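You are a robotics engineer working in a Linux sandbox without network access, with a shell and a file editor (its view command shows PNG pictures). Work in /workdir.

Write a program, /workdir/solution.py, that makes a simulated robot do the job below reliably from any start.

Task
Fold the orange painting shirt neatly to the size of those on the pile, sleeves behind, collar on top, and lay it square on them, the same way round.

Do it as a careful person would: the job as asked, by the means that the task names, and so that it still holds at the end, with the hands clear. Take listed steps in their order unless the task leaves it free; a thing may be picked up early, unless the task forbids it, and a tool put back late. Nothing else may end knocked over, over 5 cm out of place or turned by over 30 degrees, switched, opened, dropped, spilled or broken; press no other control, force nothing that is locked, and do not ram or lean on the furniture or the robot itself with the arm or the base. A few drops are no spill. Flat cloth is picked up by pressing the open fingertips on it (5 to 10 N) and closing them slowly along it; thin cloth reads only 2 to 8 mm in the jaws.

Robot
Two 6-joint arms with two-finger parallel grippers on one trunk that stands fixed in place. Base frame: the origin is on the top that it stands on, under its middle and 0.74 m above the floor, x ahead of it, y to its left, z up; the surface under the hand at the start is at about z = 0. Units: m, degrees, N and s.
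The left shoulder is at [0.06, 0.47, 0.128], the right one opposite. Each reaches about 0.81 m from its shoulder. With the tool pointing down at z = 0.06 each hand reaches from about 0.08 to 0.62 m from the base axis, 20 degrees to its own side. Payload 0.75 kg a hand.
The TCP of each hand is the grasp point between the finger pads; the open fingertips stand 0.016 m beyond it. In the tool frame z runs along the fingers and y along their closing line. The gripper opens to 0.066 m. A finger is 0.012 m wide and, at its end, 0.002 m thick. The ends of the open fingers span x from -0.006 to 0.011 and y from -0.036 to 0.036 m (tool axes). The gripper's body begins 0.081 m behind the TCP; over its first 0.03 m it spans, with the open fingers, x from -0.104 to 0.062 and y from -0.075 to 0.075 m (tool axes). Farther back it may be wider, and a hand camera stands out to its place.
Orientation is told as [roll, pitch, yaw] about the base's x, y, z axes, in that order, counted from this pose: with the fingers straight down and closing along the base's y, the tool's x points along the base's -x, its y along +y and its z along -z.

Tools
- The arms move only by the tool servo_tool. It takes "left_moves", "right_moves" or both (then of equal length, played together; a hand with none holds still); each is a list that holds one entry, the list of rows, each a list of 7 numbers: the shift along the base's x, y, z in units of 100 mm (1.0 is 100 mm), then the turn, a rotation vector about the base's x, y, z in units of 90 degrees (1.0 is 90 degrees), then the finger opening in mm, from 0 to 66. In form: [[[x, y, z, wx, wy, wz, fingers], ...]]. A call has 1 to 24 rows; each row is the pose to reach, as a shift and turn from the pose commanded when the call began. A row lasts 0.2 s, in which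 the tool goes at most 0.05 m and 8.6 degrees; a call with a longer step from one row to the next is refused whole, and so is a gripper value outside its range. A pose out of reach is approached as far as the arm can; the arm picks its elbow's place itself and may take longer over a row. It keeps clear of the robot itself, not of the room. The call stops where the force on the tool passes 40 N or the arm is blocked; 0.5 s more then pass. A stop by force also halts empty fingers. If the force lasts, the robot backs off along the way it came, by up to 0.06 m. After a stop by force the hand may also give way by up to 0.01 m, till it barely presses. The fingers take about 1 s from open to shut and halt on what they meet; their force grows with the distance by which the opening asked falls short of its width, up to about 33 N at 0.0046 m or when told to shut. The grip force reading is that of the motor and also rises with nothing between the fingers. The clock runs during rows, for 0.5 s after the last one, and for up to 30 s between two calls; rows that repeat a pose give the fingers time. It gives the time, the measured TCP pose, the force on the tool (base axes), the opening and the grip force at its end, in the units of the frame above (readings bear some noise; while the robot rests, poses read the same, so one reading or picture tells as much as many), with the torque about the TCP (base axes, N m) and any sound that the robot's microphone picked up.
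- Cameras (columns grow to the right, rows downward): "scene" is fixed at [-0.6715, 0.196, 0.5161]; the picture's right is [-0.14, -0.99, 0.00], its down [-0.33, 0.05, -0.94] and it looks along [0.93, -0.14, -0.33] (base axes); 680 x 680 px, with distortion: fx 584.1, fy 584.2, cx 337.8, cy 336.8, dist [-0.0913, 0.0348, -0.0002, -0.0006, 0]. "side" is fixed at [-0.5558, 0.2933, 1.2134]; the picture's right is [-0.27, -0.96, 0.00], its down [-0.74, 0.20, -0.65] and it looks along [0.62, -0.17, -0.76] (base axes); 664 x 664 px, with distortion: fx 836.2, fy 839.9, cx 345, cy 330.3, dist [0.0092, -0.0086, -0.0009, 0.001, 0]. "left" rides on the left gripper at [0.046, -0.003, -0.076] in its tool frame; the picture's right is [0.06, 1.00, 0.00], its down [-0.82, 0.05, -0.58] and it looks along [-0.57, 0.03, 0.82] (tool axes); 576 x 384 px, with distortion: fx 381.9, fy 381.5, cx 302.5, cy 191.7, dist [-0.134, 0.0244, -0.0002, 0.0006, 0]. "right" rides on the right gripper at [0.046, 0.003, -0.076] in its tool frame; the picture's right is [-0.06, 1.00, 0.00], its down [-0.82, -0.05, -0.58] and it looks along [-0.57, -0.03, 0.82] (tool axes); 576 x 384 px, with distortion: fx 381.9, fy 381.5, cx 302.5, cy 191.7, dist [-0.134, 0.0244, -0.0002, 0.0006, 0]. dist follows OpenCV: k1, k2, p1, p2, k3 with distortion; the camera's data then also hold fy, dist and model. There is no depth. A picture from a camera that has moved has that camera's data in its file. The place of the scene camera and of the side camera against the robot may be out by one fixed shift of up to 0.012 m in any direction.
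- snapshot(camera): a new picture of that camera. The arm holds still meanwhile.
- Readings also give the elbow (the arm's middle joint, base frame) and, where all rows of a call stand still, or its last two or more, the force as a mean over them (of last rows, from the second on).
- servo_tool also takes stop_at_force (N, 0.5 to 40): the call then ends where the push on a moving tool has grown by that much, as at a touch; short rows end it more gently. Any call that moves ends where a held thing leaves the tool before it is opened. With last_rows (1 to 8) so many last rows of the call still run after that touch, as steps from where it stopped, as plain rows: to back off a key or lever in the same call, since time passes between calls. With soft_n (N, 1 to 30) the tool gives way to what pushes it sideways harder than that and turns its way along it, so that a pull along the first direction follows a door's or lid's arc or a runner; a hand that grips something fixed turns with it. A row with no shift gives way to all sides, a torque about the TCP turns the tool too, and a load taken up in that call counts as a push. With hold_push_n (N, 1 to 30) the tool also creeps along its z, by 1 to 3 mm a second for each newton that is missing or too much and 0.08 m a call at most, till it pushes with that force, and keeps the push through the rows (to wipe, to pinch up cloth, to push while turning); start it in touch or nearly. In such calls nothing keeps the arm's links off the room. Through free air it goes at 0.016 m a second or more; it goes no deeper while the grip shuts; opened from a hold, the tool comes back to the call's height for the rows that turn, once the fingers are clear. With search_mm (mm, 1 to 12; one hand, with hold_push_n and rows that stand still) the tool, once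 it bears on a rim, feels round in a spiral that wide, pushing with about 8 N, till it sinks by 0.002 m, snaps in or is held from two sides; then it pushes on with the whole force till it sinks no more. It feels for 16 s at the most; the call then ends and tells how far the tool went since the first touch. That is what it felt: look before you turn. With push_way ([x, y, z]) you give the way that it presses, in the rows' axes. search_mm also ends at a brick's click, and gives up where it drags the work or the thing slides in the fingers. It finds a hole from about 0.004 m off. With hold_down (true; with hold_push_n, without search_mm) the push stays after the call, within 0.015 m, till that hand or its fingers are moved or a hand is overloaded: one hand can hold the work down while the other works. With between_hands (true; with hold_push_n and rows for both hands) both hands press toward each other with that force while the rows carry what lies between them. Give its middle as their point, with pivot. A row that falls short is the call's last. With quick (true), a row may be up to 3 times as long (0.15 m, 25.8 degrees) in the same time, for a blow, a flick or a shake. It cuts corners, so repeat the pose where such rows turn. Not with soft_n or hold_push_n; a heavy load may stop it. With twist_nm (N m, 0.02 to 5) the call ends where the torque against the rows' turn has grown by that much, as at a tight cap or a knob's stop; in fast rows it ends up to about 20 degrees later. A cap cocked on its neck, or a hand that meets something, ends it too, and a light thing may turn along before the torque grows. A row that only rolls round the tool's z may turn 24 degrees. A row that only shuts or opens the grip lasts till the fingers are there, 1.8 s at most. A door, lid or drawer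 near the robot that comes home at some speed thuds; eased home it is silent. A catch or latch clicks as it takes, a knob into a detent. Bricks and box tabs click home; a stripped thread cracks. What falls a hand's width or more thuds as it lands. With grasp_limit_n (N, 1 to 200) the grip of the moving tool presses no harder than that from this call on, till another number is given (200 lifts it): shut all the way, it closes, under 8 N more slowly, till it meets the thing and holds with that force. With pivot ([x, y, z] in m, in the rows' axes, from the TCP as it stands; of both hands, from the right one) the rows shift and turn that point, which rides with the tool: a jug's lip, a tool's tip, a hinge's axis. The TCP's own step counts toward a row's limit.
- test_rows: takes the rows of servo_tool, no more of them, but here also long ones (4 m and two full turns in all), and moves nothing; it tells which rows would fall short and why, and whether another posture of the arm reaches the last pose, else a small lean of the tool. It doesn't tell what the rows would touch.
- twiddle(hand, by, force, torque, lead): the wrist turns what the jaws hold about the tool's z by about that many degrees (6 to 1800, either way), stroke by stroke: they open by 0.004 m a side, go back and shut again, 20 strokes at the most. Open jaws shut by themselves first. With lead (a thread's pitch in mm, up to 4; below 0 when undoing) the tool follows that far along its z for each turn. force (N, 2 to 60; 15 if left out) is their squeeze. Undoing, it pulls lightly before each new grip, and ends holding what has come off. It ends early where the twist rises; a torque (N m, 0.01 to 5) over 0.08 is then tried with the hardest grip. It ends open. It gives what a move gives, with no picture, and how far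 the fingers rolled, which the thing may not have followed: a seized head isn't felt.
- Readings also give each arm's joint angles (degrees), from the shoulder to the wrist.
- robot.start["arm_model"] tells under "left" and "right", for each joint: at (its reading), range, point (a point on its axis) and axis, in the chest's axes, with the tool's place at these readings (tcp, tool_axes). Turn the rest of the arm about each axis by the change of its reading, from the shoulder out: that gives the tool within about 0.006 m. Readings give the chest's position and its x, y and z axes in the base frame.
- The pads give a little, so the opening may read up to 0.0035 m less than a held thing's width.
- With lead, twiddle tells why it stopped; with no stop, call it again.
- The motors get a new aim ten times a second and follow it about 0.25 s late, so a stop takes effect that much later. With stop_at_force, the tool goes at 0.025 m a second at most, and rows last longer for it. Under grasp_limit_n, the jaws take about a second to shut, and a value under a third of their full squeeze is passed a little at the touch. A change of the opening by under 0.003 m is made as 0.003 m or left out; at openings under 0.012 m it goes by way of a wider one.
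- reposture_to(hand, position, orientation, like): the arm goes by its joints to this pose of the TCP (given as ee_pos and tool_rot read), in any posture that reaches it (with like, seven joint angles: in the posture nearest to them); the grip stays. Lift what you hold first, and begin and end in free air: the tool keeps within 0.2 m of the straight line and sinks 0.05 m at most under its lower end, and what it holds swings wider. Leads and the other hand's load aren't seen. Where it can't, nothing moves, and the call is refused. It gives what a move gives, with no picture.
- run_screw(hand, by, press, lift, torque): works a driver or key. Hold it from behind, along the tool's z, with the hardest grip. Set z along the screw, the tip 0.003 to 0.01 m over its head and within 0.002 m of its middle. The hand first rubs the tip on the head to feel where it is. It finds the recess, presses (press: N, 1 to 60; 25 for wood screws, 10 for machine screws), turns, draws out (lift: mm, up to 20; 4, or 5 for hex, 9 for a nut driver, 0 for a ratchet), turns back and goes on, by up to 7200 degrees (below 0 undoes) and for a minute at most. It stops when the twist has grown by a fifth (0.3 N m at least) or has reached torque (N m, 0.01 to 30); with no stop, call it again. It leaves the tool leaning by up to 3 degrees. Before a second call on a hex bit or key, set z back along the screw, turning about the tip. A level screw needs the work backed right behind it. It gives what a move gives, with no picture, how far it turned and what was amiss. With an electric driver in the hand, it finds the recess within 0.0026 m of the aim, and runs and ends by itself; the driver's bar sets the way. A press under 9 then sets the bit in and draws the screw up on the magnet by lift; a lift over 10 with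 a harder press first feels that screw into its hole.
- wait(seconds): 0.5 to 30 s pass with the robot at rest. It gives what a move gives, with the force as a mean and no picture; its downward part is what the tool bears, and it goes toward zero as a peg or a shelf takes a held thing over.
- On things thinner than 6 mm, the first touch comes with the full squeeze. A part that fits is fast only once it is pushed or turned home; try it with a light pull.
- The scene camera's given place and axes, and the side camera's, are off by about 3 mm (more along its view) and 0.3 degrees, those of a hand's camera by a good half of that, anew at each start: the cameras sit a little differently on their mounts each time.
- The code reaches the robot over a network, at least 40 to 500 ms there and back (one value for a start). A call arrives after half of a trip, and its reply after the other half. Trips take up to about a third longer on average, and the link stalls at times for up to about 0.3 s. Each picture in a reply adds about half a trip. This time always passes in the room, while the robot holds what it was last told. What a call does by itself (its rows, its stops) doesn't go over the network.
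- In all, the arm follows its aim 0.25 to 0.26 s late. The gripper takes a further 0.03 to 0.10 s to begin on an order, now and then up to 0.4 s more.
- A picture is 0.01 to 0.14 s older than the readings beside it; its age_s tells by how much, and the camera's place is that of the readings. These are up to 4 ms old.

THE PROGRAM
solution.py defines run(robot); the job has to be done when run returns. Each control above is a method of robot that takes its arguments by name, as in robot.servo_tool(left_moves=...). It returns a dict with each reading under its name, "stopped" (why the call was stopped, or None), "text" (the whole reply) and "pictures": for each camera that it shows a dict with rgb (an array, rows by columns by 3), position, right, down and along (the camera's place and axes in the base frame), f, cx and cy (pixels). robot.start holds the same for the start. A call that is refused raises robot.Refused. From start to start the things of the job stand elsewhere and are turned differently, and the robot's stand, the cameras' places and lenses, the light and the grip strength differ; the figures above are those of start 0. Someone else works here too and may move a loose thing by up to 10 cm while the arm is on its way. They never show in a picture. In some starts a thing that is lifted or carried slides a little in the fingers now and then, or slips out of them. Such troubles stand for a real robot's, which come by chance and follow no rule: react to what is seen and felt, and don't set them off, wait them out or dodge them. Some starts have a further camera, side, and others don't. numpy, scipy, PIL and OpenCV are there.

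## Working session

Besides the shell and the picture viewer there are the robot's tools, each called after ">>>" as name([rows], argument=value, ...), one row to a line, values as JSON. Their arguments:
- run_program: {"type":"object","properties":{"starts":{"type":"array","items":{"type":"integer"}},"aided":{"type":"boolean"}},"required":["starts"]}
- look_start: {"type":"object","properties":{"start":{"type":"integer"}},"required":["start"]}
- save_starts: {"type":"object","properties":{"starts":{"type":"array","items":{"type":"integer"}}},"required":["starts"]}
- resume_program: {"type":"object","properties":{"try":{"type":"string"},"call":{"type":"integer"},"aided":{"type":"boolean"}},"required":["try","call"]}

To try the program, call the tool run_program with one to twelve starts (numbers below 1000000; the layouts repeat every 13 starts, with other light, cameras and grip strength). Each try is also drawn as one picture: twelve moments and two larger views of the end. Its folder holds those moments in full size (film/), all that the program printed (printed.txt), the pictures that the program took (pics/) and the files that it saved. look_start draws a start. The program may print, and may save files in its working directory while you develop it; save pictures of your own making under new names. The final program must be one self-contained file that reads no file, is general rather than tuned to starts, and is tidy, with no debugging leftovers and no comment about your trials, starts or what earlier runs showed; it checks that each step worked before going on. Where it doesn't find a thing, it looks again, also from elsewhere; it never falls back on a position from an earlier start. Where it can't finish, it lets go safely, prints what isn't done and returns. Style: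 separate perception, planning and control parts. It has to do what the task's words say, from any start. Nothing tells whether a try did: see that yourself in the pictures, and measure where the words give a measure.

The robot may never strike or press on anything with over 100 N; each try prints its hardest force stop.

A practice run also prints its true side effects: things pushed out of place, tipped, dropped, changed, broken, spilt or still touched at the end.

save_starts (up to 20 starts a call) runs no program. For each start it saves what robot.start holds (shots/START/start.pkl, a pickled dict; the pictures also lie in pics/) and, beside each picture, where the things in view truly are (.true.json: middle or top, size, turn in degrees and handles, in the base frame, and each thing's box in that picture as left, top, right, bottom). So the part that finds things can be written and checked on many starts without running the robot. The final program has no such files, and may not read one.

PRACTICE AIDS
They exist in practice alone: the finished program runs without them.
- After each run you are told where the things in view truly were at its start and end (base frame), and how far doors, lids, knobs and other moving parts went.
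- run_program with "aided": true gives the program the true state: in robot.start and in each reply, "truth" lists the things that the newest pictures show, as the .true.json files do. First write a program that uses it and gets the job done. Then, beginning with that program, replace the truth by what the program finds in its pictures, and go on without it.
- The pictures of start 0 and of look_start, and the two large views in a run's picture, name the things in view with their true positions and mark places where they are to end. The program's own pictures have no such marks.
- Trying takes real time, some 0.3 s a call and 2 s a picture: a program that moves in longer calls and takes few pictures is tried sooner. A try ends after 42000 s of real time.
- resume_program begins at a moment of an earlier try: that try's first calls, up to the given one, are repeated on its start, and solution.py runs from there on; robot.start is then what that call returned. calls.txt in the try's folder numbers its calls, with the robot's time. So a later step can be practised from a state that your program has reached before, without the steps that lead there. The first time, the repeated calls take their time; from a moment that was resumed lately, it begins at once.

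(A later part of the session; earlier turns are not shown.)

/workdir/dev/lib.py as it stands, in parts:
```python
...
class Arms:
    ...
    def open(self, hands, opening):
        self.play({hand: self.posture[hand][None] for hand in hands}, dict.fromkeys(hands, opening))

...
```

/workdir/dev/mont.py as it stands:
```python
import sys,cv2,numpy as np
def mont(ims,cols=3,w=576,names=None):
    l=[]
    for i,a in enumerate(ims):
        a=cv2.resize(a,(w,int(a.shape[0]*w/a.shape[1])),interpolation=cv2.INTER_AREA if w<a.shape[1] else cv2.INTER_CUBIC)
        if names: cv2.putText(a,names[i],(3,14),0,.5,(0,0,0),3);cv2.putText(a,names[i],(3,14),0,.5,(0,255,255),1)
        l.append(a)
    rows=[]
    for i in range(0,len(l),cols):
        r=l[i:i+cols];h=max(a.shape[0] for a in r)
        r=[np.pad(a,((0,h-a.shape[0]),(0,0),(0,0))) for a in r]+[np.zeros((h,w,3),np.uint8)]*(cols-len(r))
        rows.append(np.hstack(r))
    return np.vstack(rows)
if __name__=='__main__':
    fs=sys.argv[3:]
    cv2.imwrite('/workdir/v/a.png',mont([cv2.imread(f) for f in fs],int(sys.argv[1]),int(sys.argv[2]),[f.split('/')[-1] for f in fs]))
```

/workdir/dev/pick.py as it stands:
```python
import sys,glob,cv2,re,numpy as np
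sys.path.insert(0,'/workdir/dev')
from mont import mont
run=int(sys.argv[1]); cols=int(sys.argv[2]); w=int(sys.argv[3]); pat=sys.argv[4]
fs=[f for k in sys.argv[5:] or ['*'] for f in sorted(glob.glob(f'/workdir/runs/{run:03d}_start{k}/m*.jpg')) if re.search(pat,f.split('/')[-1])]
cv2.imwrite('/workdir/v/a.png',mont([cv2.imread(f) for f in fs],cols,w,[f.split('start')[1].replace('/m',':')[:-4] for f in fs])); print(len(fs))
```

View /workdir/v/a.png

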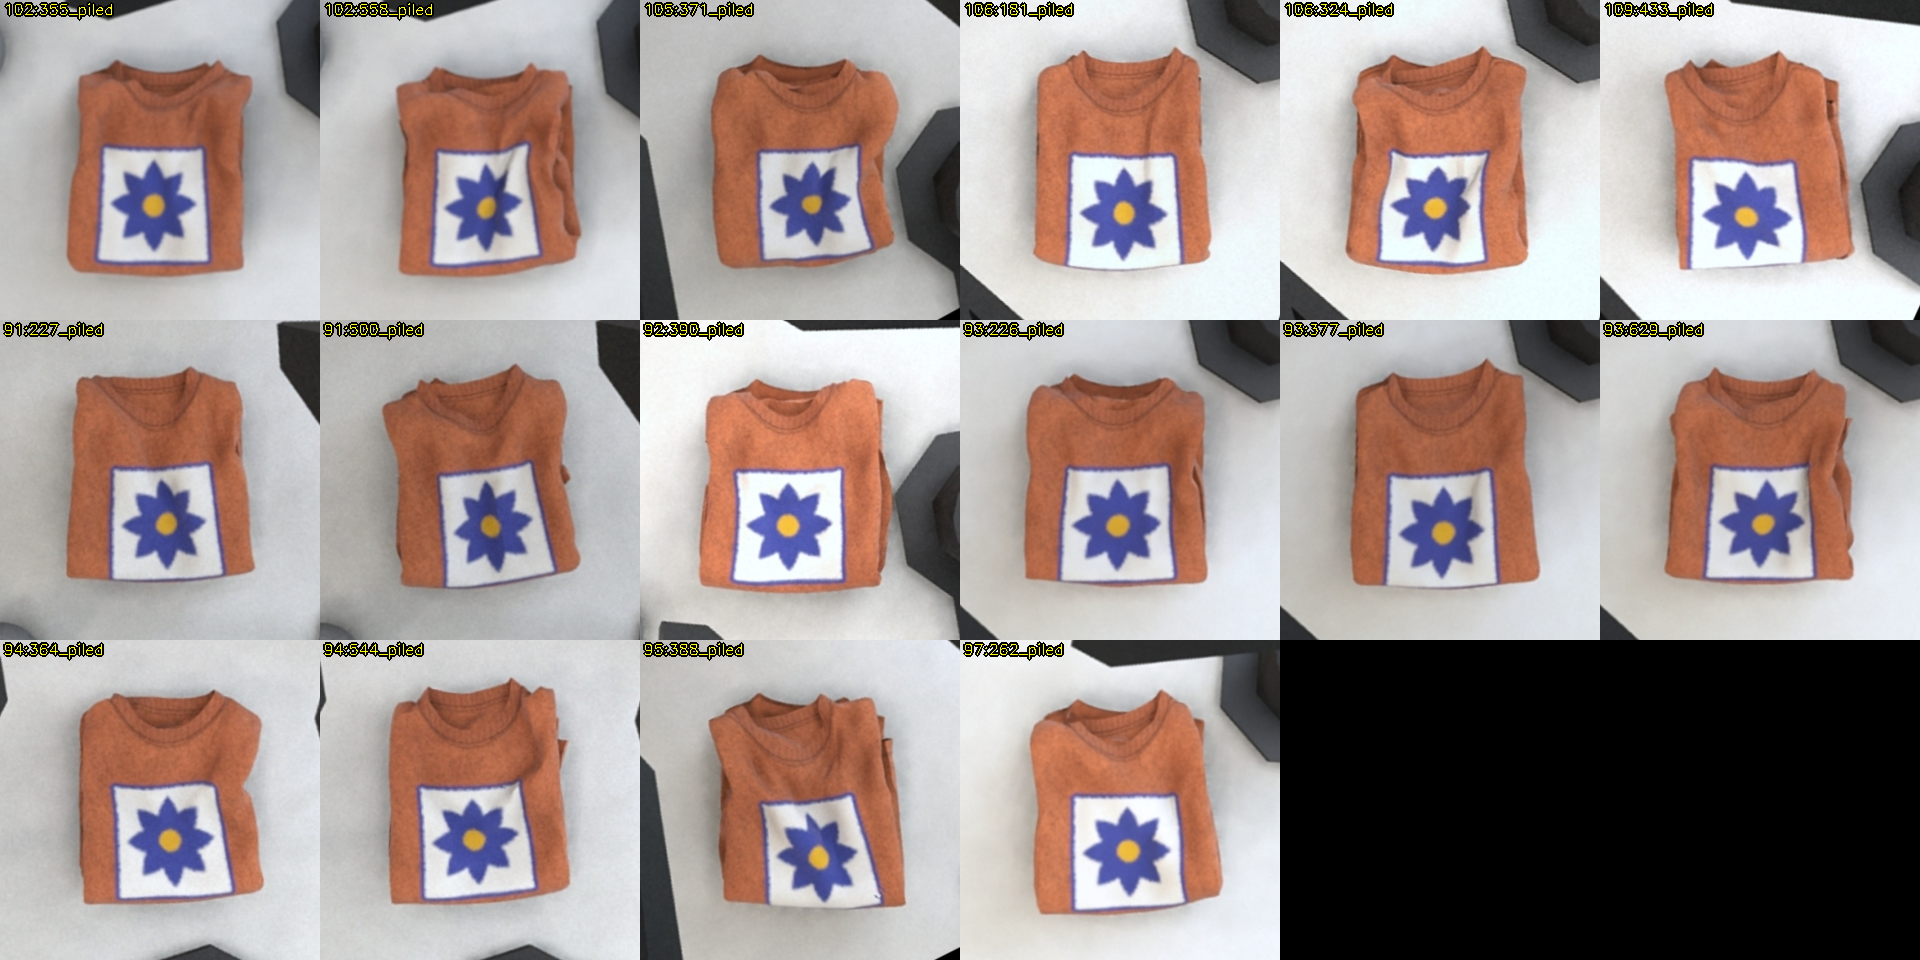

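```bash
cd /workdir/runs; for k in 92 95 105; do echo == $k; grep -B7 -A3 "LETGO.*fell short" 026_start$k/log.txt | cut -c1-420; done
```

```text
== 92
#95 view left [[0.047, 0.005, 0.012], [0.005, 0.259, 0.007], [0.316, 0.322, 0.001], [0.333, -0.029, 0.001]] [0.432, 0.176, 0.002] 0.82 0.035 C [[0.005, 0.274, 0.007], [0.046, -0.017, 0.013], [0.347, -0.052, 0.008], [0.363, 0.315, 0.023]]
STATE laid misfit 19.9 lack 62 share 0.83 print 0 flanks [(36, 26), (47, 328), (48, 53)]
MOVE spreading 1.12 46 from [[0.332, -0.033, 0.0], [0.048, -0.015, 0.0]] to [[0.033, 0.226, 0.012], [0.091, -0.084, 0.012]]
#96 t=198.4 r=1682 l n=10q tip [ 0.331 -0.046  0.075] err [-3.2 -3.9  4.6] q [63 55 28 -3 95 59] F [-3.3, 7.5, -1.2] w 38.7 0.0  
#96 t=198.4 r=1682 r n=10q tip [ 0.047 -0.028  0.075] err [ 2.  -0.7 -2.6] q [  74   23   93   40   76 -114] F [-0.8, -3.8, 0.8] w 39.0 0.1  
#99 t=201.3 r=1703 l n=2 tip [ 0.331 -0.044  0.012] err [0. 0. 0.] q [62 57 36  1 88 58] F [0.0, -1.0, 2.1] w 38.7 0.1  ["right hand out of reach, approached as far as the arm can: row 2 (row 2: the arm would meet the robot's body; short by 0.038 m and 3.0 degrees)"]
#99 t=201.3 r=1703 r n=2 tip [ 0.045 -0.026  0.042] err [0. 0. 0.] q [  72   27   97   48   71 -120] F [-0.1, 1.1, 1.5] w 39.0 0.0  ["right hand out of reach, approached as far as the arm can: row 2 (row 2: the arm would meet the robot's body; short by 0.038 m and 3.0 degrees)"]
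LETGO <run_path>.Trouble: a move was cut short (it fell short)
#100 t=202.3 r=1711 r n=1 tip [ 0.045 -0.026  0.042] err [-0.   0.  -0.3] q [  72   27   97   48   71 -120] F [1.7, 0.6, 2.5] w 39.0 0.1  
#101 t=204.0 r=1725 r n=5 tip [ 0.045 -0.026  0.13 ] err [-0.3 -0.7 -9.2] q [  72   10  104   50   65 -100] F [-0.5, 0.8, -2.8] w 39.0 0.0  
#102 t=205.1 r=1736 l n=1 tip [ 0.331 -0.044  0.012] err [-0.7  0.7 -4. ] q [62 57 36  1 88 58] F [-2.5, 4.3, 0.1] w 38.7 0.0  
== 95
#88 t=195.3 r=1597 r n=6q tip [ 0.208 -0.403  0.343] err [ 1.  -2.6  1.9] q [  25  -42  100    0  105 -131] F [1.1, 0.6, 1.4] w 65.9 0.0  
#89 view left [[0.1, -0.039, 0.011], [0.021, 0.23, 0.001], [0.15, 0.399, 0.002], [-0.041, 0.237, 0.004]] [0.161, 0.371, 0.002] 0.41 0.047 C [[0.055, 0.025, 0.007], [0.11, -0.043, 0.006], [0.224, 0.38, 0.026], [0.143, 0.407, 0.004]]
#90 t=197.6 r=1622 l n=3q tip [0.183 0.334 0.455] err [-1.8 -2.  -3.4] q [  7 -31  74  39 119 128] F [1.7, -1.7, 3.6] w 65.6 0.0  
#91 view left [[0.1, -0.039, 0.011], [0.021, 0.23, 0.001], [0.15, 0.399, 0.002], [-0.041, 0.237, 0.004]] [0.161, 0.371, 0.002] 0.41 0.047 C [[0.055, 0.025, 0.007], [0.11, -0.043, 0.006], [0.224, 0.38, 0.026], [0.143, 0.407, 0.004]]
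STATE laid misfit 37.3 lack 193 share 0.4 print 0 flanks [(54, 42), (57, 42), (57, 318)]
MOVE drawing_out 0.26 48 from [[0.154, 0.386, 0.004]] to [[0.32, 0.5, 0.02]]
#92 t=202.3 r=1670 l n=11q tip [0.15  0.386 0.08 ] err [0. 0. 0.] q [ 57   0 133  -8  96  -6] F [0.5, -0.4, 1.0] w 35.8 0.1  ["left hand out of reach, approached as far as the arm can: row 10 (row 10: the arm would meet the robot's body; short by 0.004 m and 3.0 degrees)"]
LETGO <run_path>.Trouble: a move was cut short (it fell short)
#93 t=203.3 r=1683 r n=1 tip [ 0.208 -0.403  0.343] err [ 0.6 -2.5  1.2] q [  25  -42  100    0  105 -131] F [0.7, 0.4, 1.1] w 65.9 0.1  
#94 t=204.4 r=1695 l n=1 tip [0.15  0.386 0.08 ] err [-0.1  1.5 -0.6] q [ 57   0 133  -8  96  -6] F [-0.2, 0.2, 1.2] w 35.8 0.2  
#95 t=205.8 r=1713 l n=3 tip [0.15  0.386 0.13 ] err [ 0.8  0.3 -0.1] q [ 47  -8 128  -2 106  -3] F [0.0, 0.5, -2.1] w 35.8 0.1  
== 105
#341 view right [[0.224, -0.041, 0.005], [0.184, -0.004, 0.006], [0.157, 0.007, 0.016], [0.164, 0.011, 0.03]] [0.189, -0.099, 0.002] 0.29 0.037 C [[0.092, 0.12, 0.019], [0.116, -0.093, 0.005], [0.27, -0.088, 0.016], [0.275, 0.127, 0.013]]
MOVE carrying 0.92 28 from [[0.233, -0.013, 0.004], [0.122, -0.014, 0.004]] to [[0.167, -0.211, 0.055], [0.15, -0.321, 0.055]]
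PITCH cost 0.92 | l (p-8 t23 w2) (p14 t41 w-13) (p14 t41 w-13) | r (p-43 t19 w5) (p16 t5 w4) (p1 t-1 w12) rel [[-17,26,1],[-16,50,-5]]
#342 t=769.2 r=4899 l n=12q tip [ 0.253 -0.013  0.079] err [-2.4 -1.3 10. ] q [ 61  52  35  18 107 -24] F [-2.9, 7.5, -1.4] w 59.7 0.1  
#342 t=769.2 r=4899 r n=12q tip [ 0.102 -0.015  0.079] err [0.2 0.1 6.5] q [  92    3  130 -101   16   84] F [0.0, -0.2, 1.0] w 60.0 0.0  
#345 t=772.6 r=4905 l n=2 tip [ 0.251 -0.013  0.01 ] err [0. 0. 0.] q [ 62  57  39  16 102 -27] F [0.9, -1.1, 1.6] w 59.7 0.0  ["right hand out of reach, approached as far as the arm can: row 2 (row 2: the arm would meet the robot's body; short by 0.01 m and 1.0 degrees)"]
#345 t=772.6 r=4905 r n=2 tip [ 0.101 -0.016  0.021] err [0. 0. 0.] q [  92   12  130 -119   16  101] F [0.3, -1.2, 1.0] w 60.0 0.0  ["right hand out of reach, approached as far as the arm can: row 2 (row 2: the arm would meet the robot's body; short by 0.01 m and 1.0 degrees)"]
LETGO <run_path>.Trouble: a move was cut short (it fell short)
#346 t=773.7 r=4914 r n=1 tip [ 0.101 -0.016  0.021] err [ 0.8  0.  -0.4] q [  92   12  130 -119   16  101] F [0.4, -2.0, 1.0] w 60.0 0.1  
#347 t=777.6 r=4948 r n=15 tip [ 0.101 -0.016  0.13 ] err [ 0.  -1.5 -7.1] q [87 19 80 -5 79 68] F [-0.6, 0.8, -2.0] w 60.0 0.0  
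#348 t=778.6 r=4957 l n=1 tip [ 0.251 -0.013  0.01 ] err [-0.   0.5 -1.6] q [ 62  57  39  16 102 -27] F [-0.8, 0.2, 0.7] w 59.7 0.1  
```

```bash
cd /workdir/dev; cat ../src/20_reach.py; cat seq.py
```

```text
# ======================================================================================
# Planning: postures and paths of the arms
# ======================================================================================

PARKED = np.radians([25, -42, 100, 0, 105, 0])
YAWS = np.radians(np.arange(-180, 180, 10))
LEANS = np.radians(np.arange(-110, 111, 5))
TIP = np.array([0.002, 0.0, FINGERTIP])
EASY_SPAN = 0.58


class Room:
    """What the arms must keep clear of: the mast, their own bases, the table, the walls and the pile.

    The caution widens the berth round the robot's own parts after a move has fallen short.
    """

    def __init__(self, wall_behind=-0.2, wall_ahead=0.56, pile=None):
        self.wall_ahead, self.wall_behind, self.pile, self.caution = wall_ahead, wall_behind, pile, 0.0

    def floor(self, xy):
        """How high the fingertips have to stay so as not to push the pile."""
        return (self.pile.height + 0.012) * np.clip((0.035 - self.pile.distance(xy)) / 0.02, 0, 1)

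    def gap(self, hand, q, opening=0.066):
        def beside(axis, radius, top):
            return np.hypot(np.maximum(norm(balls[..., :2] - axis) - radius, 0), np.maximum(z - top, 0))

        balls, foot = arm_balls(hand, q, opening), SHOULDER[hand][:2]
        x, y, z = np.moveaxis(balls, -1, 0)
        pole = np.hypot(x + 0.3 * np.clip(z - 0.08, 0, 0.5) - 0.07 * (z > 0.58), y)
        robot = np.min([pole - np.interp(z - BALL_RADII, [0.52, 0.6], [0.04, 0.07]), beside(0, MAST_FOOT, 0.08),
                        beside(foot, ARM_FOOT + 0.012, 0.1), beside(foot, 0.07, 0.19)], 0) - self.caution
        table = np.where(np.arange(len(BALL_RADII)) < 2, 1, z - 0.015)
        walls = np.minimum(self.wall_ahead - x, x - self.wall_behind) - 0.005
        return (np.minimum(robot, np.minimum(table, walls)) - BALL_RADII).min(-1)


def camera_postures(view, places, along, room):
    """Postures that put the hand's camera at such places, looking along such ways; with its places and axes."""
    right = unit(np.cross(along, [1.0, 0, 0]))
    spins = turn(2, np.radians(np.arange(0, 360, 20)))
    cameras = (np.stack([right, np.cross(along, right), along], -1)[:, None] @ spins).reshape(-1, 3, 3)
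    places = np.repeat(places, len(spins), 0)
    axes = cameras @ view.mount[1].T
    q, possible = joints_for(view.hand, places - axes @ view.mount[0], axes)
    possible &= (np.abs(q[:, 3]) < np.radians(60)) & (q[:, 4] > np.radians(25)) & (q[:, 2] > np.radians(33))
    possible[possible] = room.gap(view.hand, q[possible]) > 0.025
    return q[possible], places[possible], cameras[possible]


def calibration_postures(view, flower, room, seed):
    """Postures on the hand's own side that look at the print from all round, in the order of the wrist's roll."""
    side = SIDE[view.hand]
    places = lattice([0.1, -0.1, 0.22], [0.45, 0.45, 0.57], 0.05).reshape(-1, 3) * [1, side, 1]
    q, places, _ = camera_postures(view, places, unit(flower - places), room)
    own_side = (side * arm_balls(view.hand, q)[..., 1] - BALL_RADII).min(-1) > 0.03
    easy = (q[:, 0] > np.radians(-40)) & (q[:, 0] < np.radians(100)) & (q[:, 2] < np.radians(145))
    steepness = np.where(own_side & easy, unit(places - flower)[:, 2], 0)
    q = q[steepness > min(0.55, 0.8 * steepness.max())]
    scaled = q * [2, 2, 1.5, 1.5, 1.5, 0.7]
    chosen = [np.random.default_rng(seed).integers(len(q))]
    while len(chosen) < 8:
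        chosen.append(np.argmax(norm(scaled[:, None] - scaled[chosen]).min(1)))
    return sorted(q[chosen], key=lambda posture: posture[5])


class Lookouts:
    """The postures from which a hand's camera looks down on the table while the other arm is parked."""

    def __init__(self, view, room):
        self.view, self.clear = copy.copy(view), clear_of_fingers(view)
        spots = lattice([0.04, -0.07], [0.46, 0.42], 0.07).reshape(-1, 2) * [1, SIDE[view.hand]]
        places = np.vstack([at_height(spots, height) for height in (0.44, 0.56)])
        ways = unit(at_height(np.vstack([[0, 0], 0.35 * heading(np.arange(6) * np.pi / 3)]), -1))
        q, places, axes = camera_postures(
            view, np.repeat(places, len(ways), 0), np.tile(ways, (len(places), 1)), room)
        pair = {view.hand: q, OTHER[view.hand]: PARKED}
        free = gap_between_arms(pair["left"], pair["right"]) > 0.08
        self.q, self.view.position, self.view.axes = q[free], places[free, None], axes[free]

    def best(self, points, now, used):
        """The posture that sees most of the points most steeply and is unlike those used, with its worth."""
        columns, rows = np.moveaxis(self.view.project(points).astype(int), -1, 0)
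        seen = self.clear[rows.clip(0, self.clear.shape[0] - 1), columns.clip(0, self.clear.shape[1] - 1)] > 0
        steepness = unit(self.view.position - points)[..., 2]
        worth = (seen * np.where(steepness > 0.81, steepness, 0.3 * steepness)).mean(1)
        worth -= 0.01 * np.abs(self.q - now).max(1)
        for posture in used:
            worth -= np.abs(self.q - posture).max(1) < 0.3
        return worth.max(), self.q[np.argmax(worth)]


def joint_ramp(start, end):
    """Rows, by hand, that go straight in the joints at the pace of free moves."""
    count = 1
    for hand in HANDS:
        tcp, axes = tool_pose(hand, np.linspace(start[hand], end[hand], 13))
        count = max(count, 12 * norm(np.diff(tcp, axis=0)).max() / 0.085,
                    12 * norm(turn_between(axes[:-1], axes[1:])).max() / np.radians(21))
    return {hand: np.linspace(start[hand], end[hand], int(np.ceil(count)) + 1)[1:] for hand in HANDS}


def free_route(start, goal, room, fixed=()):
    """Rows from one pair of postures to another that keep clear of everything; fixed hands stay put."""
    def margins(postures):
        gaps = [gap_between_arms(postures["left"], postures["right"]) - 0.04]
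        for hand, q in postures.items():
            gaps += [room.gap(hand, q) - 0.015, arm_balls(hand, q)[..., 2] - BALL_RADII - 0.09]
        return np.array([np.min(gap) for gap in gaps])

    def drawn_back(hand, share, amount, swinging):
        q = start[hand] + share * (goal[hand] - start[hand])
        swing = swinging * (np.minimum(q[0], PARKED[0]) - q[0])
        return q if hand in fixed else q + amount * np.r_[swing, (PARKED - q)[1:5], 0]

    def detours():
        yield []
        for shares in ([(0.5, 0.5)], [(1, 0)], [(0, 1)], [(0.15, 0.15), (0.85, 0.85)], [(0, 0), (1, 1)]):
            for amounts in sorted(itertools.product((0, 0.3, 0.6, 1), repeat=2), key=sum):
                for swinging in (0.5, 0):
                    yield [{hand: drawn_back(hand, share[i], amounts[i], swinging) for i, hand in enumerate(HANDS)}
                           for share in shares]

    start, goal = ({hand: postures[hand] for hand in HANDS} for postures in (start, goal))
    allowed = np.minimum(np.minimum(margins(start), margins(goal)) - 0.004, 0)
    best, least = None, 0.012
    for detour in detours():
        legs = list(zip([start] + detour, detour + [goal]))
        way = {hand: np.concatenate([np.linspace(a[hand], b[hand], 40) for a, b in legs]) for hand in HANDS}
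        lack = (allowed - margins(way)).max()
        if lack < least:
            best, least = legs, lack
        if lack <= 0:
            break
    if best is None:
        raise Trouble("no free way for the arms")
    ramps = [joint_ramp(*leg) for leg in best]
    return {hand: np.concatenate([ramp[hand] for ramp in ramps]) for hand in HANDS}


class Stroke:
    """A path of one hand's fingertips, from rows of x, y, z, the tool's yaw and how firmly that is to be kept.

    The slants (plane vectors, radians) tell which way the tool tilts from straight down. Up to the row of a pinch
    the hand stands off the path along its closing line; after it, the tool swings outward as far as the reach asks.
    """

    def __init__(self, hand, rows, openings, pinch=-np.inf, slants=(0, 0), standoff=(0, 0)):
        self.points, self.yaw, self.firmness, self.pinch = rows[:, :3], rows[:, 3], rows[:, 4], pinch
        self.openings = np.broadcast_to(openings, len(rows)) / 1000
        self.standoffs = (np.arange(len(rows)) <= pinch)[:, None] * at_height(standoff, 0)
        reach, tool = self.points - SHOULDER[hand], TOOL_LENGTH + FINGERTIP
        outward = unit(reach[:, :2])
        kink = np.arccos(np.clip((norm(reach) ** 2 + tool ** 2 - EASY_SPAN ** 2) / (2 * tool * norm(reach)), -1, 0.9))
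        swing = np.clip(np.arccos(-unit(reach)[:, 2]) - kink - (outward * slants).sum(-1), 0, 1.3)
        swing *= np.clip((np.arange(len(rows)) - pinch) / 4, 0, 1)
        self.tilts = Rotation.from_rotvec(at_height(-across(slants + swing[:, None] * outward), 0)).as_matrix()

    def pose(self, index, twist, lean):
        axes = self.tilts[index] @ tool_axes(self.yaw[index] + twist, lean)
        closing = unit(axes[..., 1] * [1, 1, 0])
        tips = self.points[index] + closing * (closing * self.standoffs[index]).sum(-1, keepdims=True)
        return tcp_at(tips, axes), axes


def tcp_at(tips, axes):
    """Where the TCP is when the lower edge of the fingertips is at these points."""
    return tips - axes @ TIP + 0.007 * np.abs(axes[..., 2:, 0]) * UP


def posture_costs(hand, stroke, room, other):
    """For each point of a stroke and each way to hold the tool: how awkward that is (inf if impossible).

    other is the other arm's track of joint angles, or its stroke if that is yet to be planned, or None.
    """
    tcp, axes = stroke.pose(np.arange(len(stroke.points))[:, None, None], YAWS[:, None], LEANS)
    q, possible = joints_for(hand, tcp, axes)
    if stroke.pinch >= 0:
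        pressed = tcp[stroke.pinch] - stroke.standoffs[0] - 0.008 * UP
        possible[stroke.pinch] &= joints_for(hand, pressed, axes[stroke.pinch])[1]
    cost = (8 * stroke.firmness[:, None] * wrap(YAWS, np.pi) ** 2)[..., None] + 0.5 * LEANS ** 2
    possible &= cost < 12
    index = np.nonzero(possible)[0]
    gap, crowding = room.gap(hand, q[possible], stroke.openings[index]), 0
    if isinstance(other, Stroke):
        way = (other.points - stroke.points)[index, None]
        beyond = ((arm_balls(hand, q[possible]) - stroke.points[index, None] - way / 2) * unit(way)).sum(-1)
        crowding = 40 * np.clip((beyond + BALL_RADII).max(-1) + 0.01, 0, 1)
    elif other is not None:
        pair = {hand: q[possible], OTHER[hand]: other[index]}
        gap = np.minimum(gap, gap_between_arms(pair["left"], pair["right"]) - 0.015 - room.caution)
    slack = np.minimum(q[possible] - JOINT_MIN, JOINT_MAX - q[possible]).min(-1)
    extra = np.full(cost.shape, np.inf)
    tight = crowding + 60 * np.clip(0.02 - gap, 0, 1) + 6 * np.clip(0.12 - slack, 0, 1) + 0.02 * q[possible, 5] ** 2
    extra[possible] = np.where(gap > 0, tight, np.inf)
    return cost + extra, q


def plan_stroke(hand, stroke, room, other=None, start_q=None):
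    """Joint angles along a stroke, with the tool turned and leaned as little as the reach allows, and the cost."""
    costs, q = posture_costs(hand, stroke, room, other)
    total = costs[0]
    if start_q is not None:
        apart = np.where(np.isfinite(total), np.abs(q[0] - start_q).max(-1), np.inf)
        total = np.where(apart <= apart.min(), total, np.inf)
    moves = list(itertools.product(range(-1, 2), range(-3, 4)))
    origins = []
    for cost, before, after in zip(costs[1:], q[..., 3::2], q[1:, ..., 3::2]):
        padded = np.pad(np.dstack([total, before]), ((0, 0), (3, 3), (0, 0)), constant_values=np.inf)
        options = np.array([np.roll(padded, move, (0, 1))[:, 3:-3] for move in moves])
        rolls = np.abs(options[..., 1:] - after).max(-1)
        options = np.where(rolls < 0.8, options[..., 0] + (np.square(moves) @ [0.12, 0.08])[:, None, None], np.inf)
        origins.append(options.argmin(0))
        total = options.min(0) + cost
    if not np.isfinite(total.min()):
        raise Trouble(f"the {hand} hand cannot follow the path")
    states = [np.array(np.unravel_index(total.argmin(), total.shape))]
    for origin in origins[::-1]:
        states.append(states[-1] - moves[origin[states[-1][0] % len(YAWS), states[-1][1]]])
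    states = np.array(states[::-1])
    coarse = q[np.arange(len(states)), states[:, 0] % len(YAWS), states[:, 1]]
    eased = ndimage.gaussian_filter1d(states.astype(float), 1.0, axis=0, mode="nearest")
    offsets = [YAWS[0], LEANS[0]] + eased * [YAWS[1] - YAWS[0], LEANS[1] - LEANS[0]]
    fine, possible = joints_for(hand, *stroke.pose(np.arange(len(states)), *offsets.T))
    possible &= np.abs(fine - coarse).max(-1) < 0.5
    return np.where(possible[:, None], fine, coarse), total.min() / len(states)


def plan_strokes(strokes, room, now=None):
    """Joint angles for strokes of equal length that are played together, and the cost.

    now holds the postures of hands that go on from where they are, or that stay there.
    """
    now = now or {}
    count = len(next(iter(strokes.values())).points)
    tracks = {hand: np.tile(q, (count, 1)) for hand, q in now.items() if hand not in strokes}
    farthest_first = sorted(strokes, key=lambda hand: -norm(strokes[hand].points - SHOULDER[hand]).max())
    total = 0
    for hand in farthest_first:
        other = tracks.get(OTHER[hand], strokes.get(OTHER[hand]))
        tracks[hand], cost = plan_stroke(hand, strokes[hand], room, other, now.get(hand))
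        total += cost
    return {hand: tracks[hand] for hand in strokes}, total


def waypoint(points, yaw, firmness):
    """The rows of all hands' strokes at one moment."""
    return np.column_stack([points, *np.broadcast_arrays(yaw, firmness, points[:, 0])[:2]])


def trace(waypoints):
    """Rows (moment by hand by column) that lead through the waypoints, all hands in step."""
    rows = [np.array(waypoints[:1])]
    for a, b in zip(waypoints, waypoints[1:]):
        count = max(norm((b - a)[:, :3]).max() / 0.041, np.abs(b - a)[:, 3].max() / np.radians(14), 1)
        rows.append(np.linspace(a, b, int(np.ceil(count)) + 1)[1:])
    return np.concatenate(rows)


import sys,glob,cv2,numpy as np
sys.path.insert(0,'/workdir/dev')
from mont import mont
run=int(sys.argv[1]); cols=int(sys.argv[2]); w=int(sys.argv[3]); out=[]
for k in sys.argv[4:]:
    fs=sorted(glob.glob(f'/workdir/runs/{run:03d}_start{k}/m*.jpg'))
    if fs: out.append(mont([cv2.imread(f) for f in fs],cols,w,[k+':'+f.split('/')[-1][1:-4] for f in fs]))
cv2.imwrite('/workdir/v/a.png',np.vstack(out))
```

```bash
cd /workdir/dev; ./py seq.py 26 8 240 103; grep "^STATE\|^MOVE" ../runs/026_start103/log.txt | cut -c1-150 | paste - - | awk '{$1="";print}' | cut -c1-230 | head -0
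```

```text
(no output)
```

View /workdir/v/a.png

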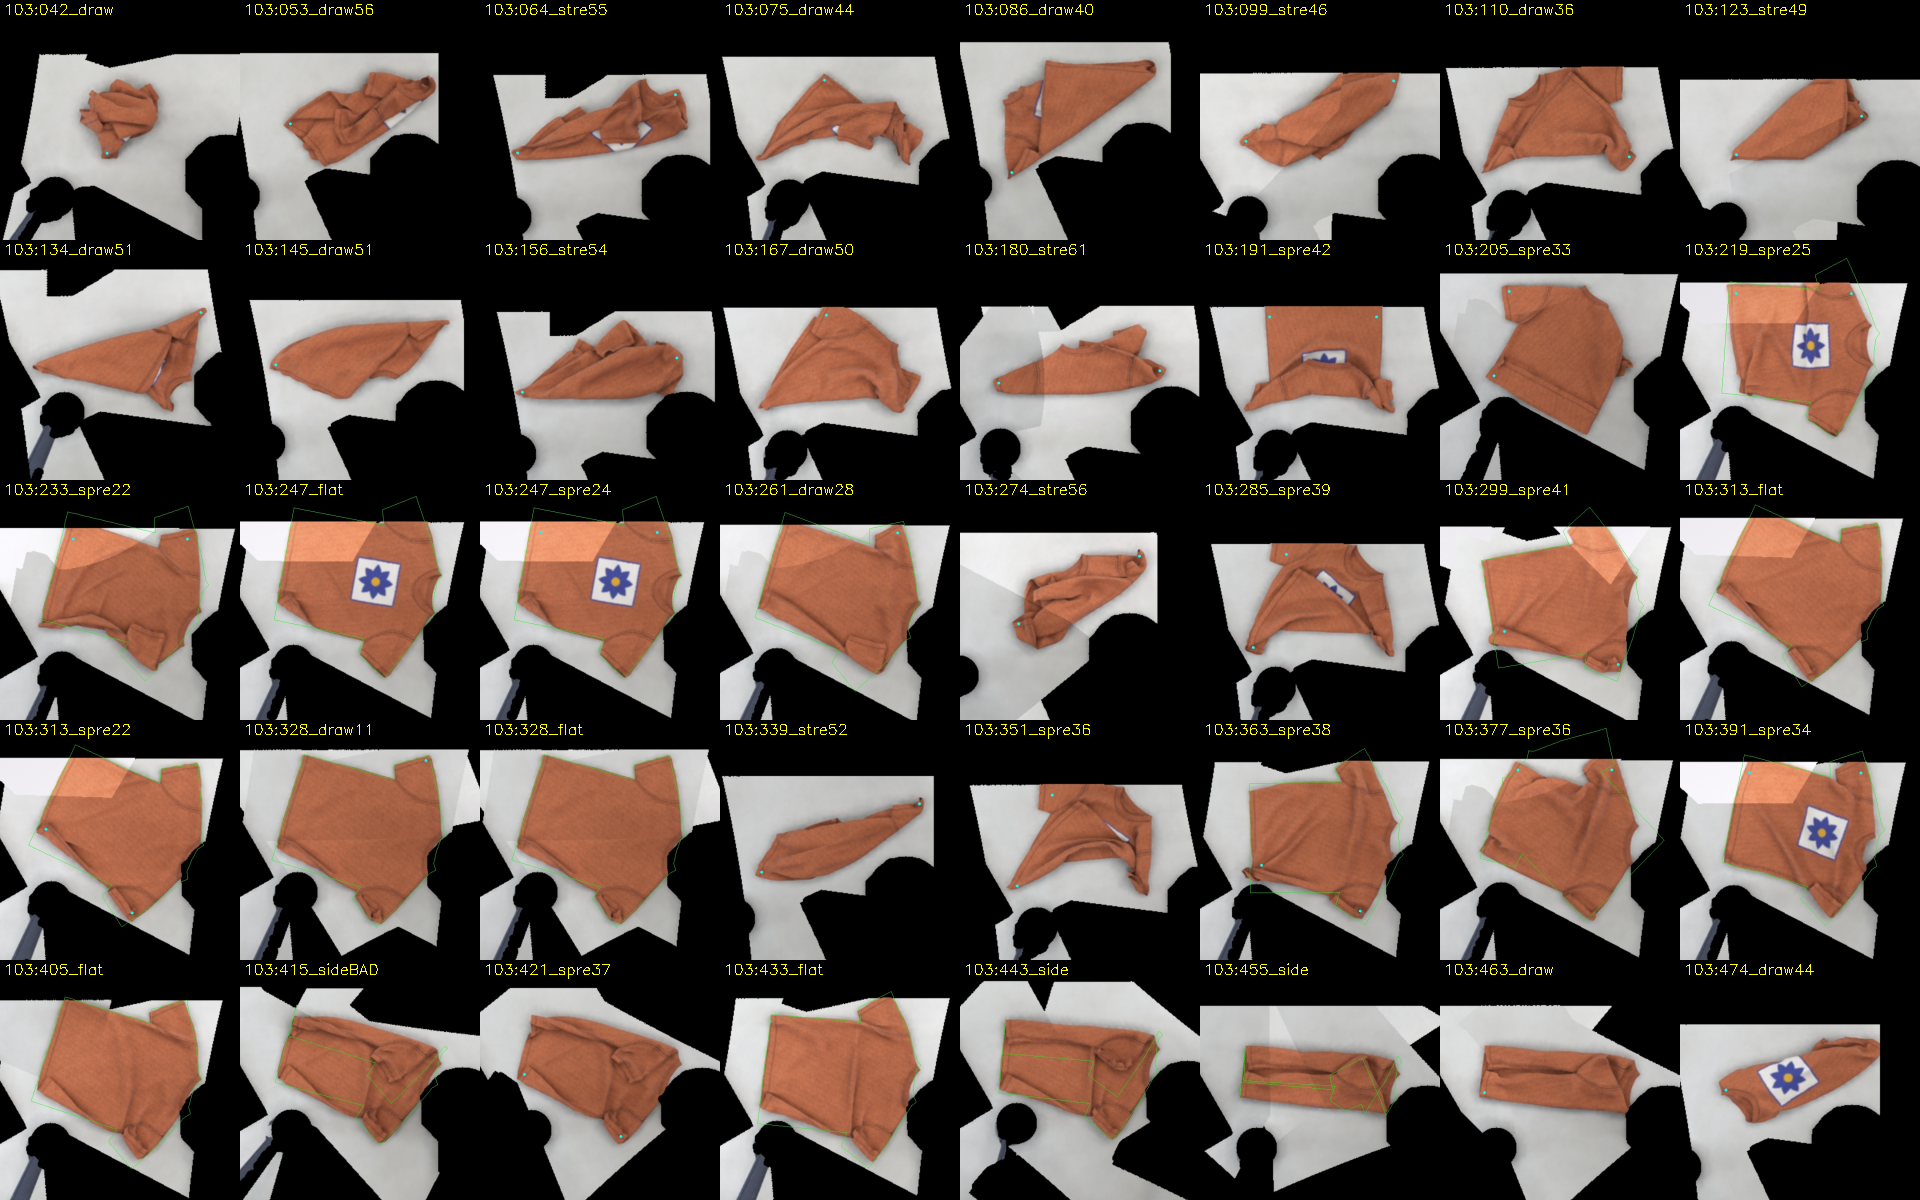

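```bash
cd /workdir/dev; ./py pick.py 26 6 320 'ob'; cat t21.py; ./py t21.py 26 | cut -c1-220 | head -60
```

```text
38
import sys,glob,pickle,re,numpy as np,ast
from lib import *
np.set_printoptions(precision=3,suppress=True,linewidth=200)
for run in map(int,sys.argv[1:]):
  for D in sorted(glob.glob(f'/workdir/runs/{run:03d}_start*/')):
    k=int(re.search(r'start(\d+)',D).group(1)); L=open(D+'log.txt').read().split('\n')
    idx=[i for i,l in enumerate(L) if l.startswith('MOVE carrying')]
    for i in idx:
        seg=L[i+1:i+70]; j=next((n for n,l in enumerate(seg) if l.startswith('held')),None)
        if j is None or 'True' not in seg[j]: continue
        vs=[int(re.match(r'#(\d+)',l).group(1)) for l in seg[:j] if re.match(r'#\d+ view',l)]
        ve=[int(re.match(r'#(\d+)',l).group(1)) for l in seg[j:] if re.match(r'#\d+ view',l)]
        if not vs or not ve: continue
        def tr(n):
            T=pickle.load(open(glob.glob(D+f'd/v{n:03d}*')[0],'rb'))['truth']
            return next(t for t in T if 'painting' in t['name']),max([t for t in T if 'folded' in t['name']],key=lambda t:t['centre'][2],default=None)
        (a,pa),(b,pb)=tr(vs[-1]),tr(ve[0]); p=pb or pa
        if p is None: continue
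        f=Frame(p['centre'][:2],np.radians(p['yaw']+90))
        if f.beyond(np.array(b['neck'][:2]))<0: f=Frame(f.origin,f.angle+np.pi)
        def ext(t):
            C=f.to_local(np.array(t['corners'])[:,:2]); C=C[np.argsort(C[:,0])]
            return np.r_[C[:2,0].mean(),C[2:,0].mean(),np.sort(C[:2,1]),np.sort(C[2:,1]),f.to_local(np.array(t['neck'][:2]))]*1e3
        w=[re.search(r' w ([\d.]+)',l).group(1) for l in seg[:j] if 'PINCH' in l]
        top=next((l for l in seg[j:j+14] if l.startswith('TOP')),'')
        print(run,k,k%13,ve[0],'air',ext(a).round().astype(int),'end',ext(b).round().astype(int),'z',round((b['top_z']-p['foot_top_z'][1])*1e3),w,top[4:19])
26 102 11 202 air [-106   91  -78  106  -64   71   93  -13] end [-105  103  -81  106  -66   81   99  -14] z 46 ['6.7', '6.2'] 
26 102 11 355 air [-118   79  -84   92  -90   83   93  -12] end [-116   89  -86   91  -93   88   94   -9] z 47 ['7.8', '7.0'] overhang 0.009 
26 102 11 558 air [-103   86  -82  106  -75  102   98    4] end [-101   95  -83  103  -77  102   98    6] z 47 ['5.9', '7.3'] overhang 0.014 
26 105 1 371 air [-99  65 -91  86 -87  94  82   4] end [-99  91 -95  86 -84  92  85   4] z 44 ['7.7', '8.0'] overhang 0.01 s
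26 105 1 608 air [-107   80  -88   93  -51   93   85   27] end [-105   93  -91   96  -71   82   87   27] z 47 ['7.2', '6.3'] 
26 106 2 181 air [-108   74  -82   94  -70   85   94   -6] end [-102   98  -92   91  -74   88  103   -7] z 49 ['6.2', '7.0'] overhang 0.005 
26 106 2 324 air [-108   70  -88   93  -75   90   96    5] end [-103   84  -91   99  -88   93  100    7] z 43 ['6.5', '7.3'] overhang 0.006 
26 109 5 433 air [-112   76  -91   83  -46   93   95   26] end [-105   93  -98   85  -60  103  102   28] z 47 ['7.6', '7.6'] overhang 0.005 
26 91 0 227 air [-103   86  -98  101  -65   69  103   21] end [-99 105 -98 100 -76  89 111  20] z 39 ['7.2', '6.6'] overhang 0.007 
26 91 0 500 air [-106  107  -95   86  -33   70  102   14] end [-103   92  -98   85  -81  109  108   14] z 41 ['6.7', '6.9'] overhang 0.013 
26 92 1 390 air [-113   71  -81  106  -79  105   75   11] end [-111   94  -82  105  -77   98   77   12] z 39 ['8.3', '7.3'] overhang 0.011 
26 93 2 226 air [-106   73  -88  100  -79   88   82    8] end [-105   90  -89  100  -85   91   89    9] z 45 ['6.6', '7.5'] overhang 0.009 
26 93 2 377 air [-106   77  -97   91  -66   79   99    4] end [-103   94  -97   92  -81   84  107    3] z 43 ['6.0', '5.9'] overhang 0.013 
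26 93 2 629 air [-105   79  -86   94  -84   81   94   -4] end [-105   97  -90   95  -84   86  101    1] z 45 ['7.2', '6.2'] overhang 0.008 
26 94 3 179 air [-114   72  -57  104  -81   94   96   11] end [-112  106  -58  101  -93   70  112   15] z 53 ['7.4', '5.8'] 
26 94 3 364 air [-102   68 -103   83  -74   80   97    1] end [ -98   94 -108   79 -100   78  111   -4] z 47 ['7.9', '8.4'] overhang 0.016 
26 94 3 544 air [-103   81 -103   86  -46   73   98   -3] end [-100  110  -99   89  -80   86  113    6] z 42 ['8.4', '7.9'] overhang 0.015 
26 95 4 388 air [-109   76 -106   79  -63   86   87   24] end [-107   94 -110   78  -72   97   89   27] z 44 ['6.1', '7.7'] overhang 0.018 
26 97 6 262 air [-111   81 -103   81  -40   92   84    8] end [-109   89 -102   84  -67   95   91    7] z 48 ['6.9', '8.7'] overhang 0.012 
```

View /workdir/v/a.png

```text
The path /workdir/v/a.png does not exist. Please provide a valid path.
```

```bash
cd /workdir/dev; cat pick.py mont.py; ls -la ../v | head; df -h /workdir /tmp | cat; ./py pick.py 26 8 240 'ob'; ls -la ../v/a.png
```

```text
import sys,glob,cv2,re,numpy as np
sys.path.insert(0,'/workdir/dev')
from mont import mont
run=int(sys.argv[1]); cols=int(sys.argv[2]); w=int(sys.argv[3]); pat=sys.argv[4]
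fs=[f for k in sys.argv[5:] or ['*'] for f in sorted(glob.glob(f'/workdir/runs/{run:03d}_start{k}/m*.jpg')) if re.search(pat,f.split('/')[-1])]
cv2.imwrite('/workdir/v/a.png',mont([cv2.imread(f) for f in fs],cols,w,[f.split('start')[1].replace('/m',':')[:-4] for f in fs])); print(len(fs))
import sys,cv2,numpy as np
def mont(ims,cols=3,w=576,names=None):
    l=[]
    for i,a in enumerate(ims):
        a=cv2.resize(a,(w,int(a.shape[0]*w/a.shape[1])),interpolation=cv2.INTER_AREA if w<a.shape[1] else cv2.INTER_CUBIC)
        if names: cv2.putText(a,names[i],(3,14),0,.5,(0,0,0),3);cv2.putText(a,names[i],(3,14),0,.5,(0,255,255),1)
        l.append(a)
    rows=[]
    for i in range(0,len(l),cols):
        r=l[i:i+cols];h=max(a.shape[0] for a in r)
        r=[np.pad(a,((0,h-a.shape[0]),(0,0),(0,0))) for a in r]+[np.zeros((h,w,3),np.uint8)]*(cols-len(r))
        rows.append(np.hstack(r))
    return np.vstack(rows)
if __name__=='__main__':
    fs=sys.argv[3:]
    cv2.imwrite('/workdir/v/a.png',mont([cv2.imread(f) for f in fs],int(sys.argv[1]),int(sys.argv[2]),[f.split('/')[-1] for f in fs]))
total 10088
drwxr-xr-x  2 agent agent    4096 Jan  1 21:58 .
drwxr-xr-x 11 agent agent    4096 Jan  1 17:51 ..
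-rw-r--r--  1 agent agent 3560531 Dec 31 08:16 all_scene.png
-rw-r--r--  1 agent agent 3558233 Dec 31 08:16 all_side.png
-rw-r--r--  1 agent agent 1680520 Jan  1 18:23 b.png
-rw-r--r--  1 agent agent 1511665 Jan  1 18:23 c.png
Filesystem      Size  Used Avail Use% Mounted on
/dev/vda        252G  6.7G   75G   9% /
/dev/vda        252G  6.7G   75G   9% /
38
-rw-r--r-- 1 agent agent 2318544 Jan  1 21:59 ../v/a.png
```

View /workdir/v/a.png

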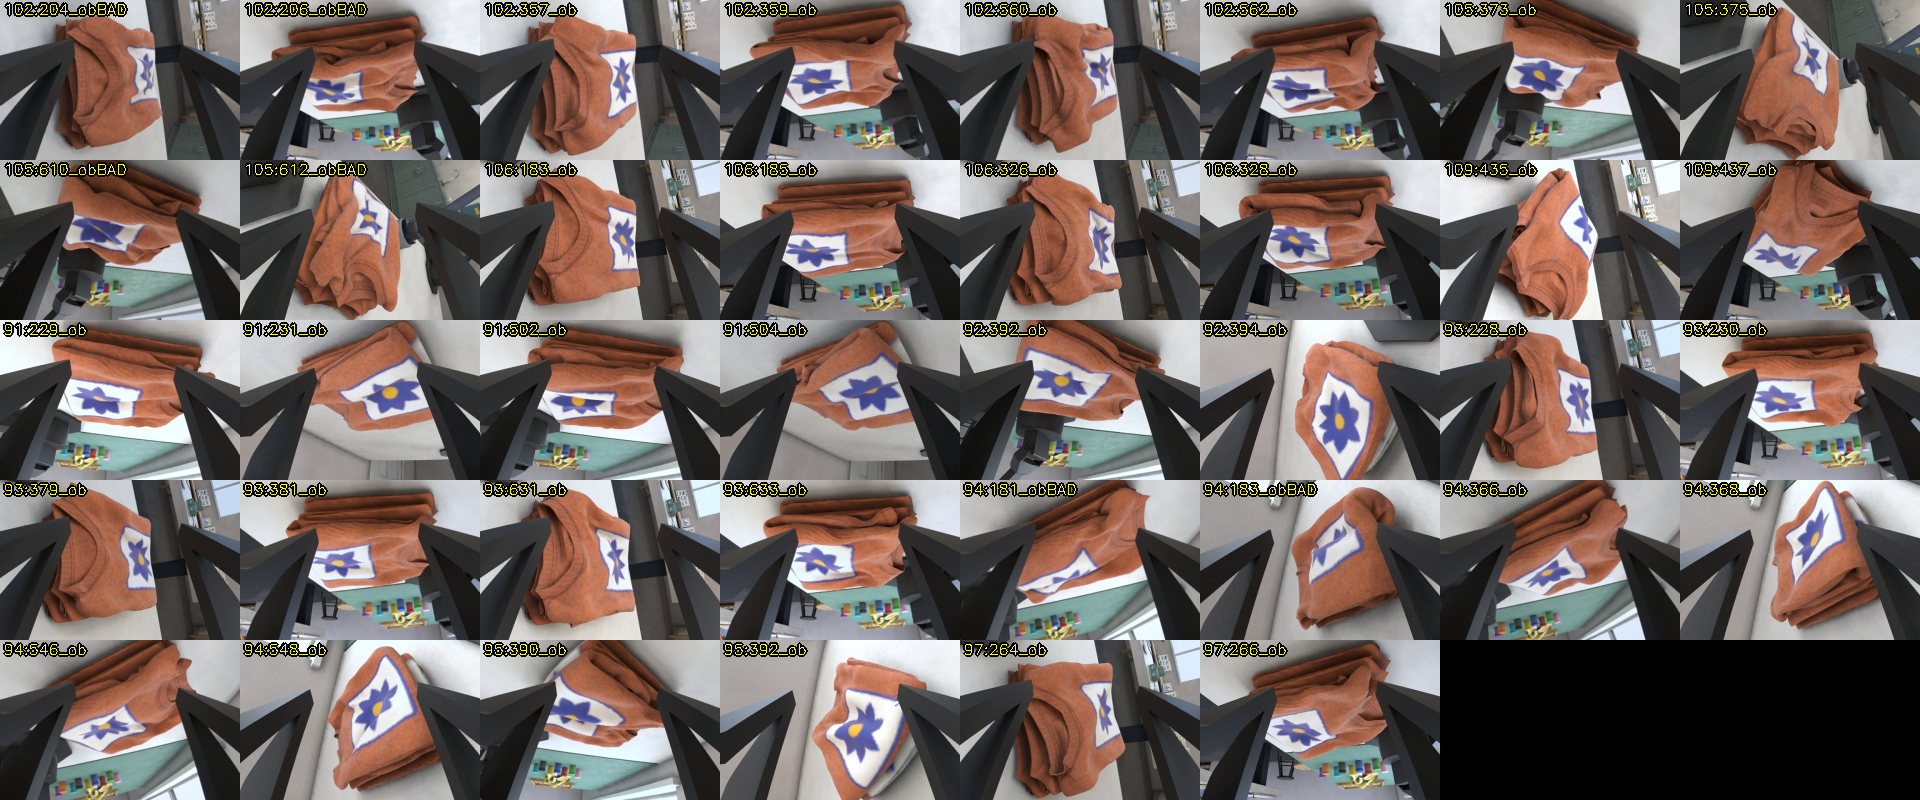

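```bash
cd /workdir; ls; ls dev | tr '\n' ' '; grep -il "pat\b\|smooth\|iron\|flatten" dev/*.py *.md 2>/dev/null; cat dev/py; for r in runs/0*_start*; do echo ${r#runs/}; done | cut -c1-3 | uniq -c | tr '\n' ';'; grep -l "def plan_\(smooth\|press\|pat\|iron\)" runs/*/solution.py | head
```

```text
__pycache__
dev
pics
runs
shots
solution.py
src
src_023
start0
v
base0.py build.sh cal1.pkl cal1.py cal2.py e1.py e2.py e3.py e4.py e5.py ed.py fake.py fakeall.sh fsum.sh geo.py hooks.py ld.py lib.py log.txt mont.py p_.py pick.py pin.py pin2.py py roll.py rs.sh sag.py seq.py sum.sh t1.py t10.py t11.py t12.py t13.py t14.py t15.py t16.py t17.py t18.py t19.py t2.py t20.py t21.py t22.py t23.py t24.py t25.py t26.py t27.py t28.py t29.py t3.py t30.py t31.py t32.py t33.py t34.py t35.py t36.py t4.py t5.py t6.py t7.py t8.py t9.py t_body.py t_body2.py t_body3.py t_body4.py t_reach.py t_spots.py t_tmp.py tr.sh x1.py x10.py x2.py x3.py x4.py x5.py x6.py x7.py x8.py x9.py x_common.py dev/fake.py
dev/lib.py
dev/pick.py
dev/t_reach.py
dev/x2.py
dev/x4.py
dev/x8.py
#!/bin/bash
rm -f /workdir/v/a.png; PYTHONPATH=$PYTHONPATH:/workdir/dev exec python3 "$@"
      1 002;      1 003;      4 005;      8 006;     12 007;      3 008;     12 009;      1 010;      1 011;      1 012;      1 013;      1 014;      1 015;      1 016;     12 017;      1 018;      2 019;     12 020;     12 021;     12 022;     12 023;      4 024;      3 025;     12 026;
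```

```bash
cd /workdir; python3 - <<'EOF'
import pickle,glob,json
f=sorted(glob.glob('runs/026_start93/d/v*.pkl'))[-1]
d=pickle.load(open(f,'rb'))
for t in d['truth']: print(json.dumps(t)[:1500])
EOF
ls runs/026_start93 | head -20; ls runs/026_start93/film
```

```text
{"name": "orange painting shirt", "centre": [0.217, 0.242, 0.056], "corners": [[0.33, 0.312, 0.067], [0.132, 0.352, 0.05], [0.096, 0.186, 0.046], [0.291, 0.132, 0.056]], "top_z": 0.087, "own_corners": [[0.126, 0.225, 0.048], [0.158, 0.302, 0.057], [0.189, 0.211, 0.065], [0.242, 0.245, 0.047]], "lies_open": 0.28, "neck": [0.11, 0.27, 0.043]}
{"name": "folded orange shirt", "centre": [0.209, 0.248, 0.031], "size": [0.189, 0.229, 0.021], "yaw": 77.0, "tilt": 0, "foot_top_z": [0.021, 0.042]}
{"name": "folded orange shirt", "centre": [0.2, 0.249, 0.01], "size": [0.189, 0.229, 0.021], "yaw": 75.0, "tilt": 0, "foot_top_z": [-0.002, 0.022]}
calls.txt
d
film
film.png
log.txt
m066_draw74.jpg
m077_draw55.jpg
m088_stre59.jpg
m099_draw50.jpg
m110_draw44.jpg
m121_stre54.jpg
m132_spre17.jpg
m146_spre13.jpg
m160_flat.jpg
m170_side.jpg
m180_side.jpg
m190_towed.jpg
m199_hem.jpg
m206_packet243s7.jpg
m214_air.jpg
00_0s.png
01_38s.png
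02_91s.png
03_139s.png
04_202s.png
05_322s.png
06_452s.png
07_696s.png
08_824s.png
09_963s.png
10_1195s.png
11_1365s.png
```

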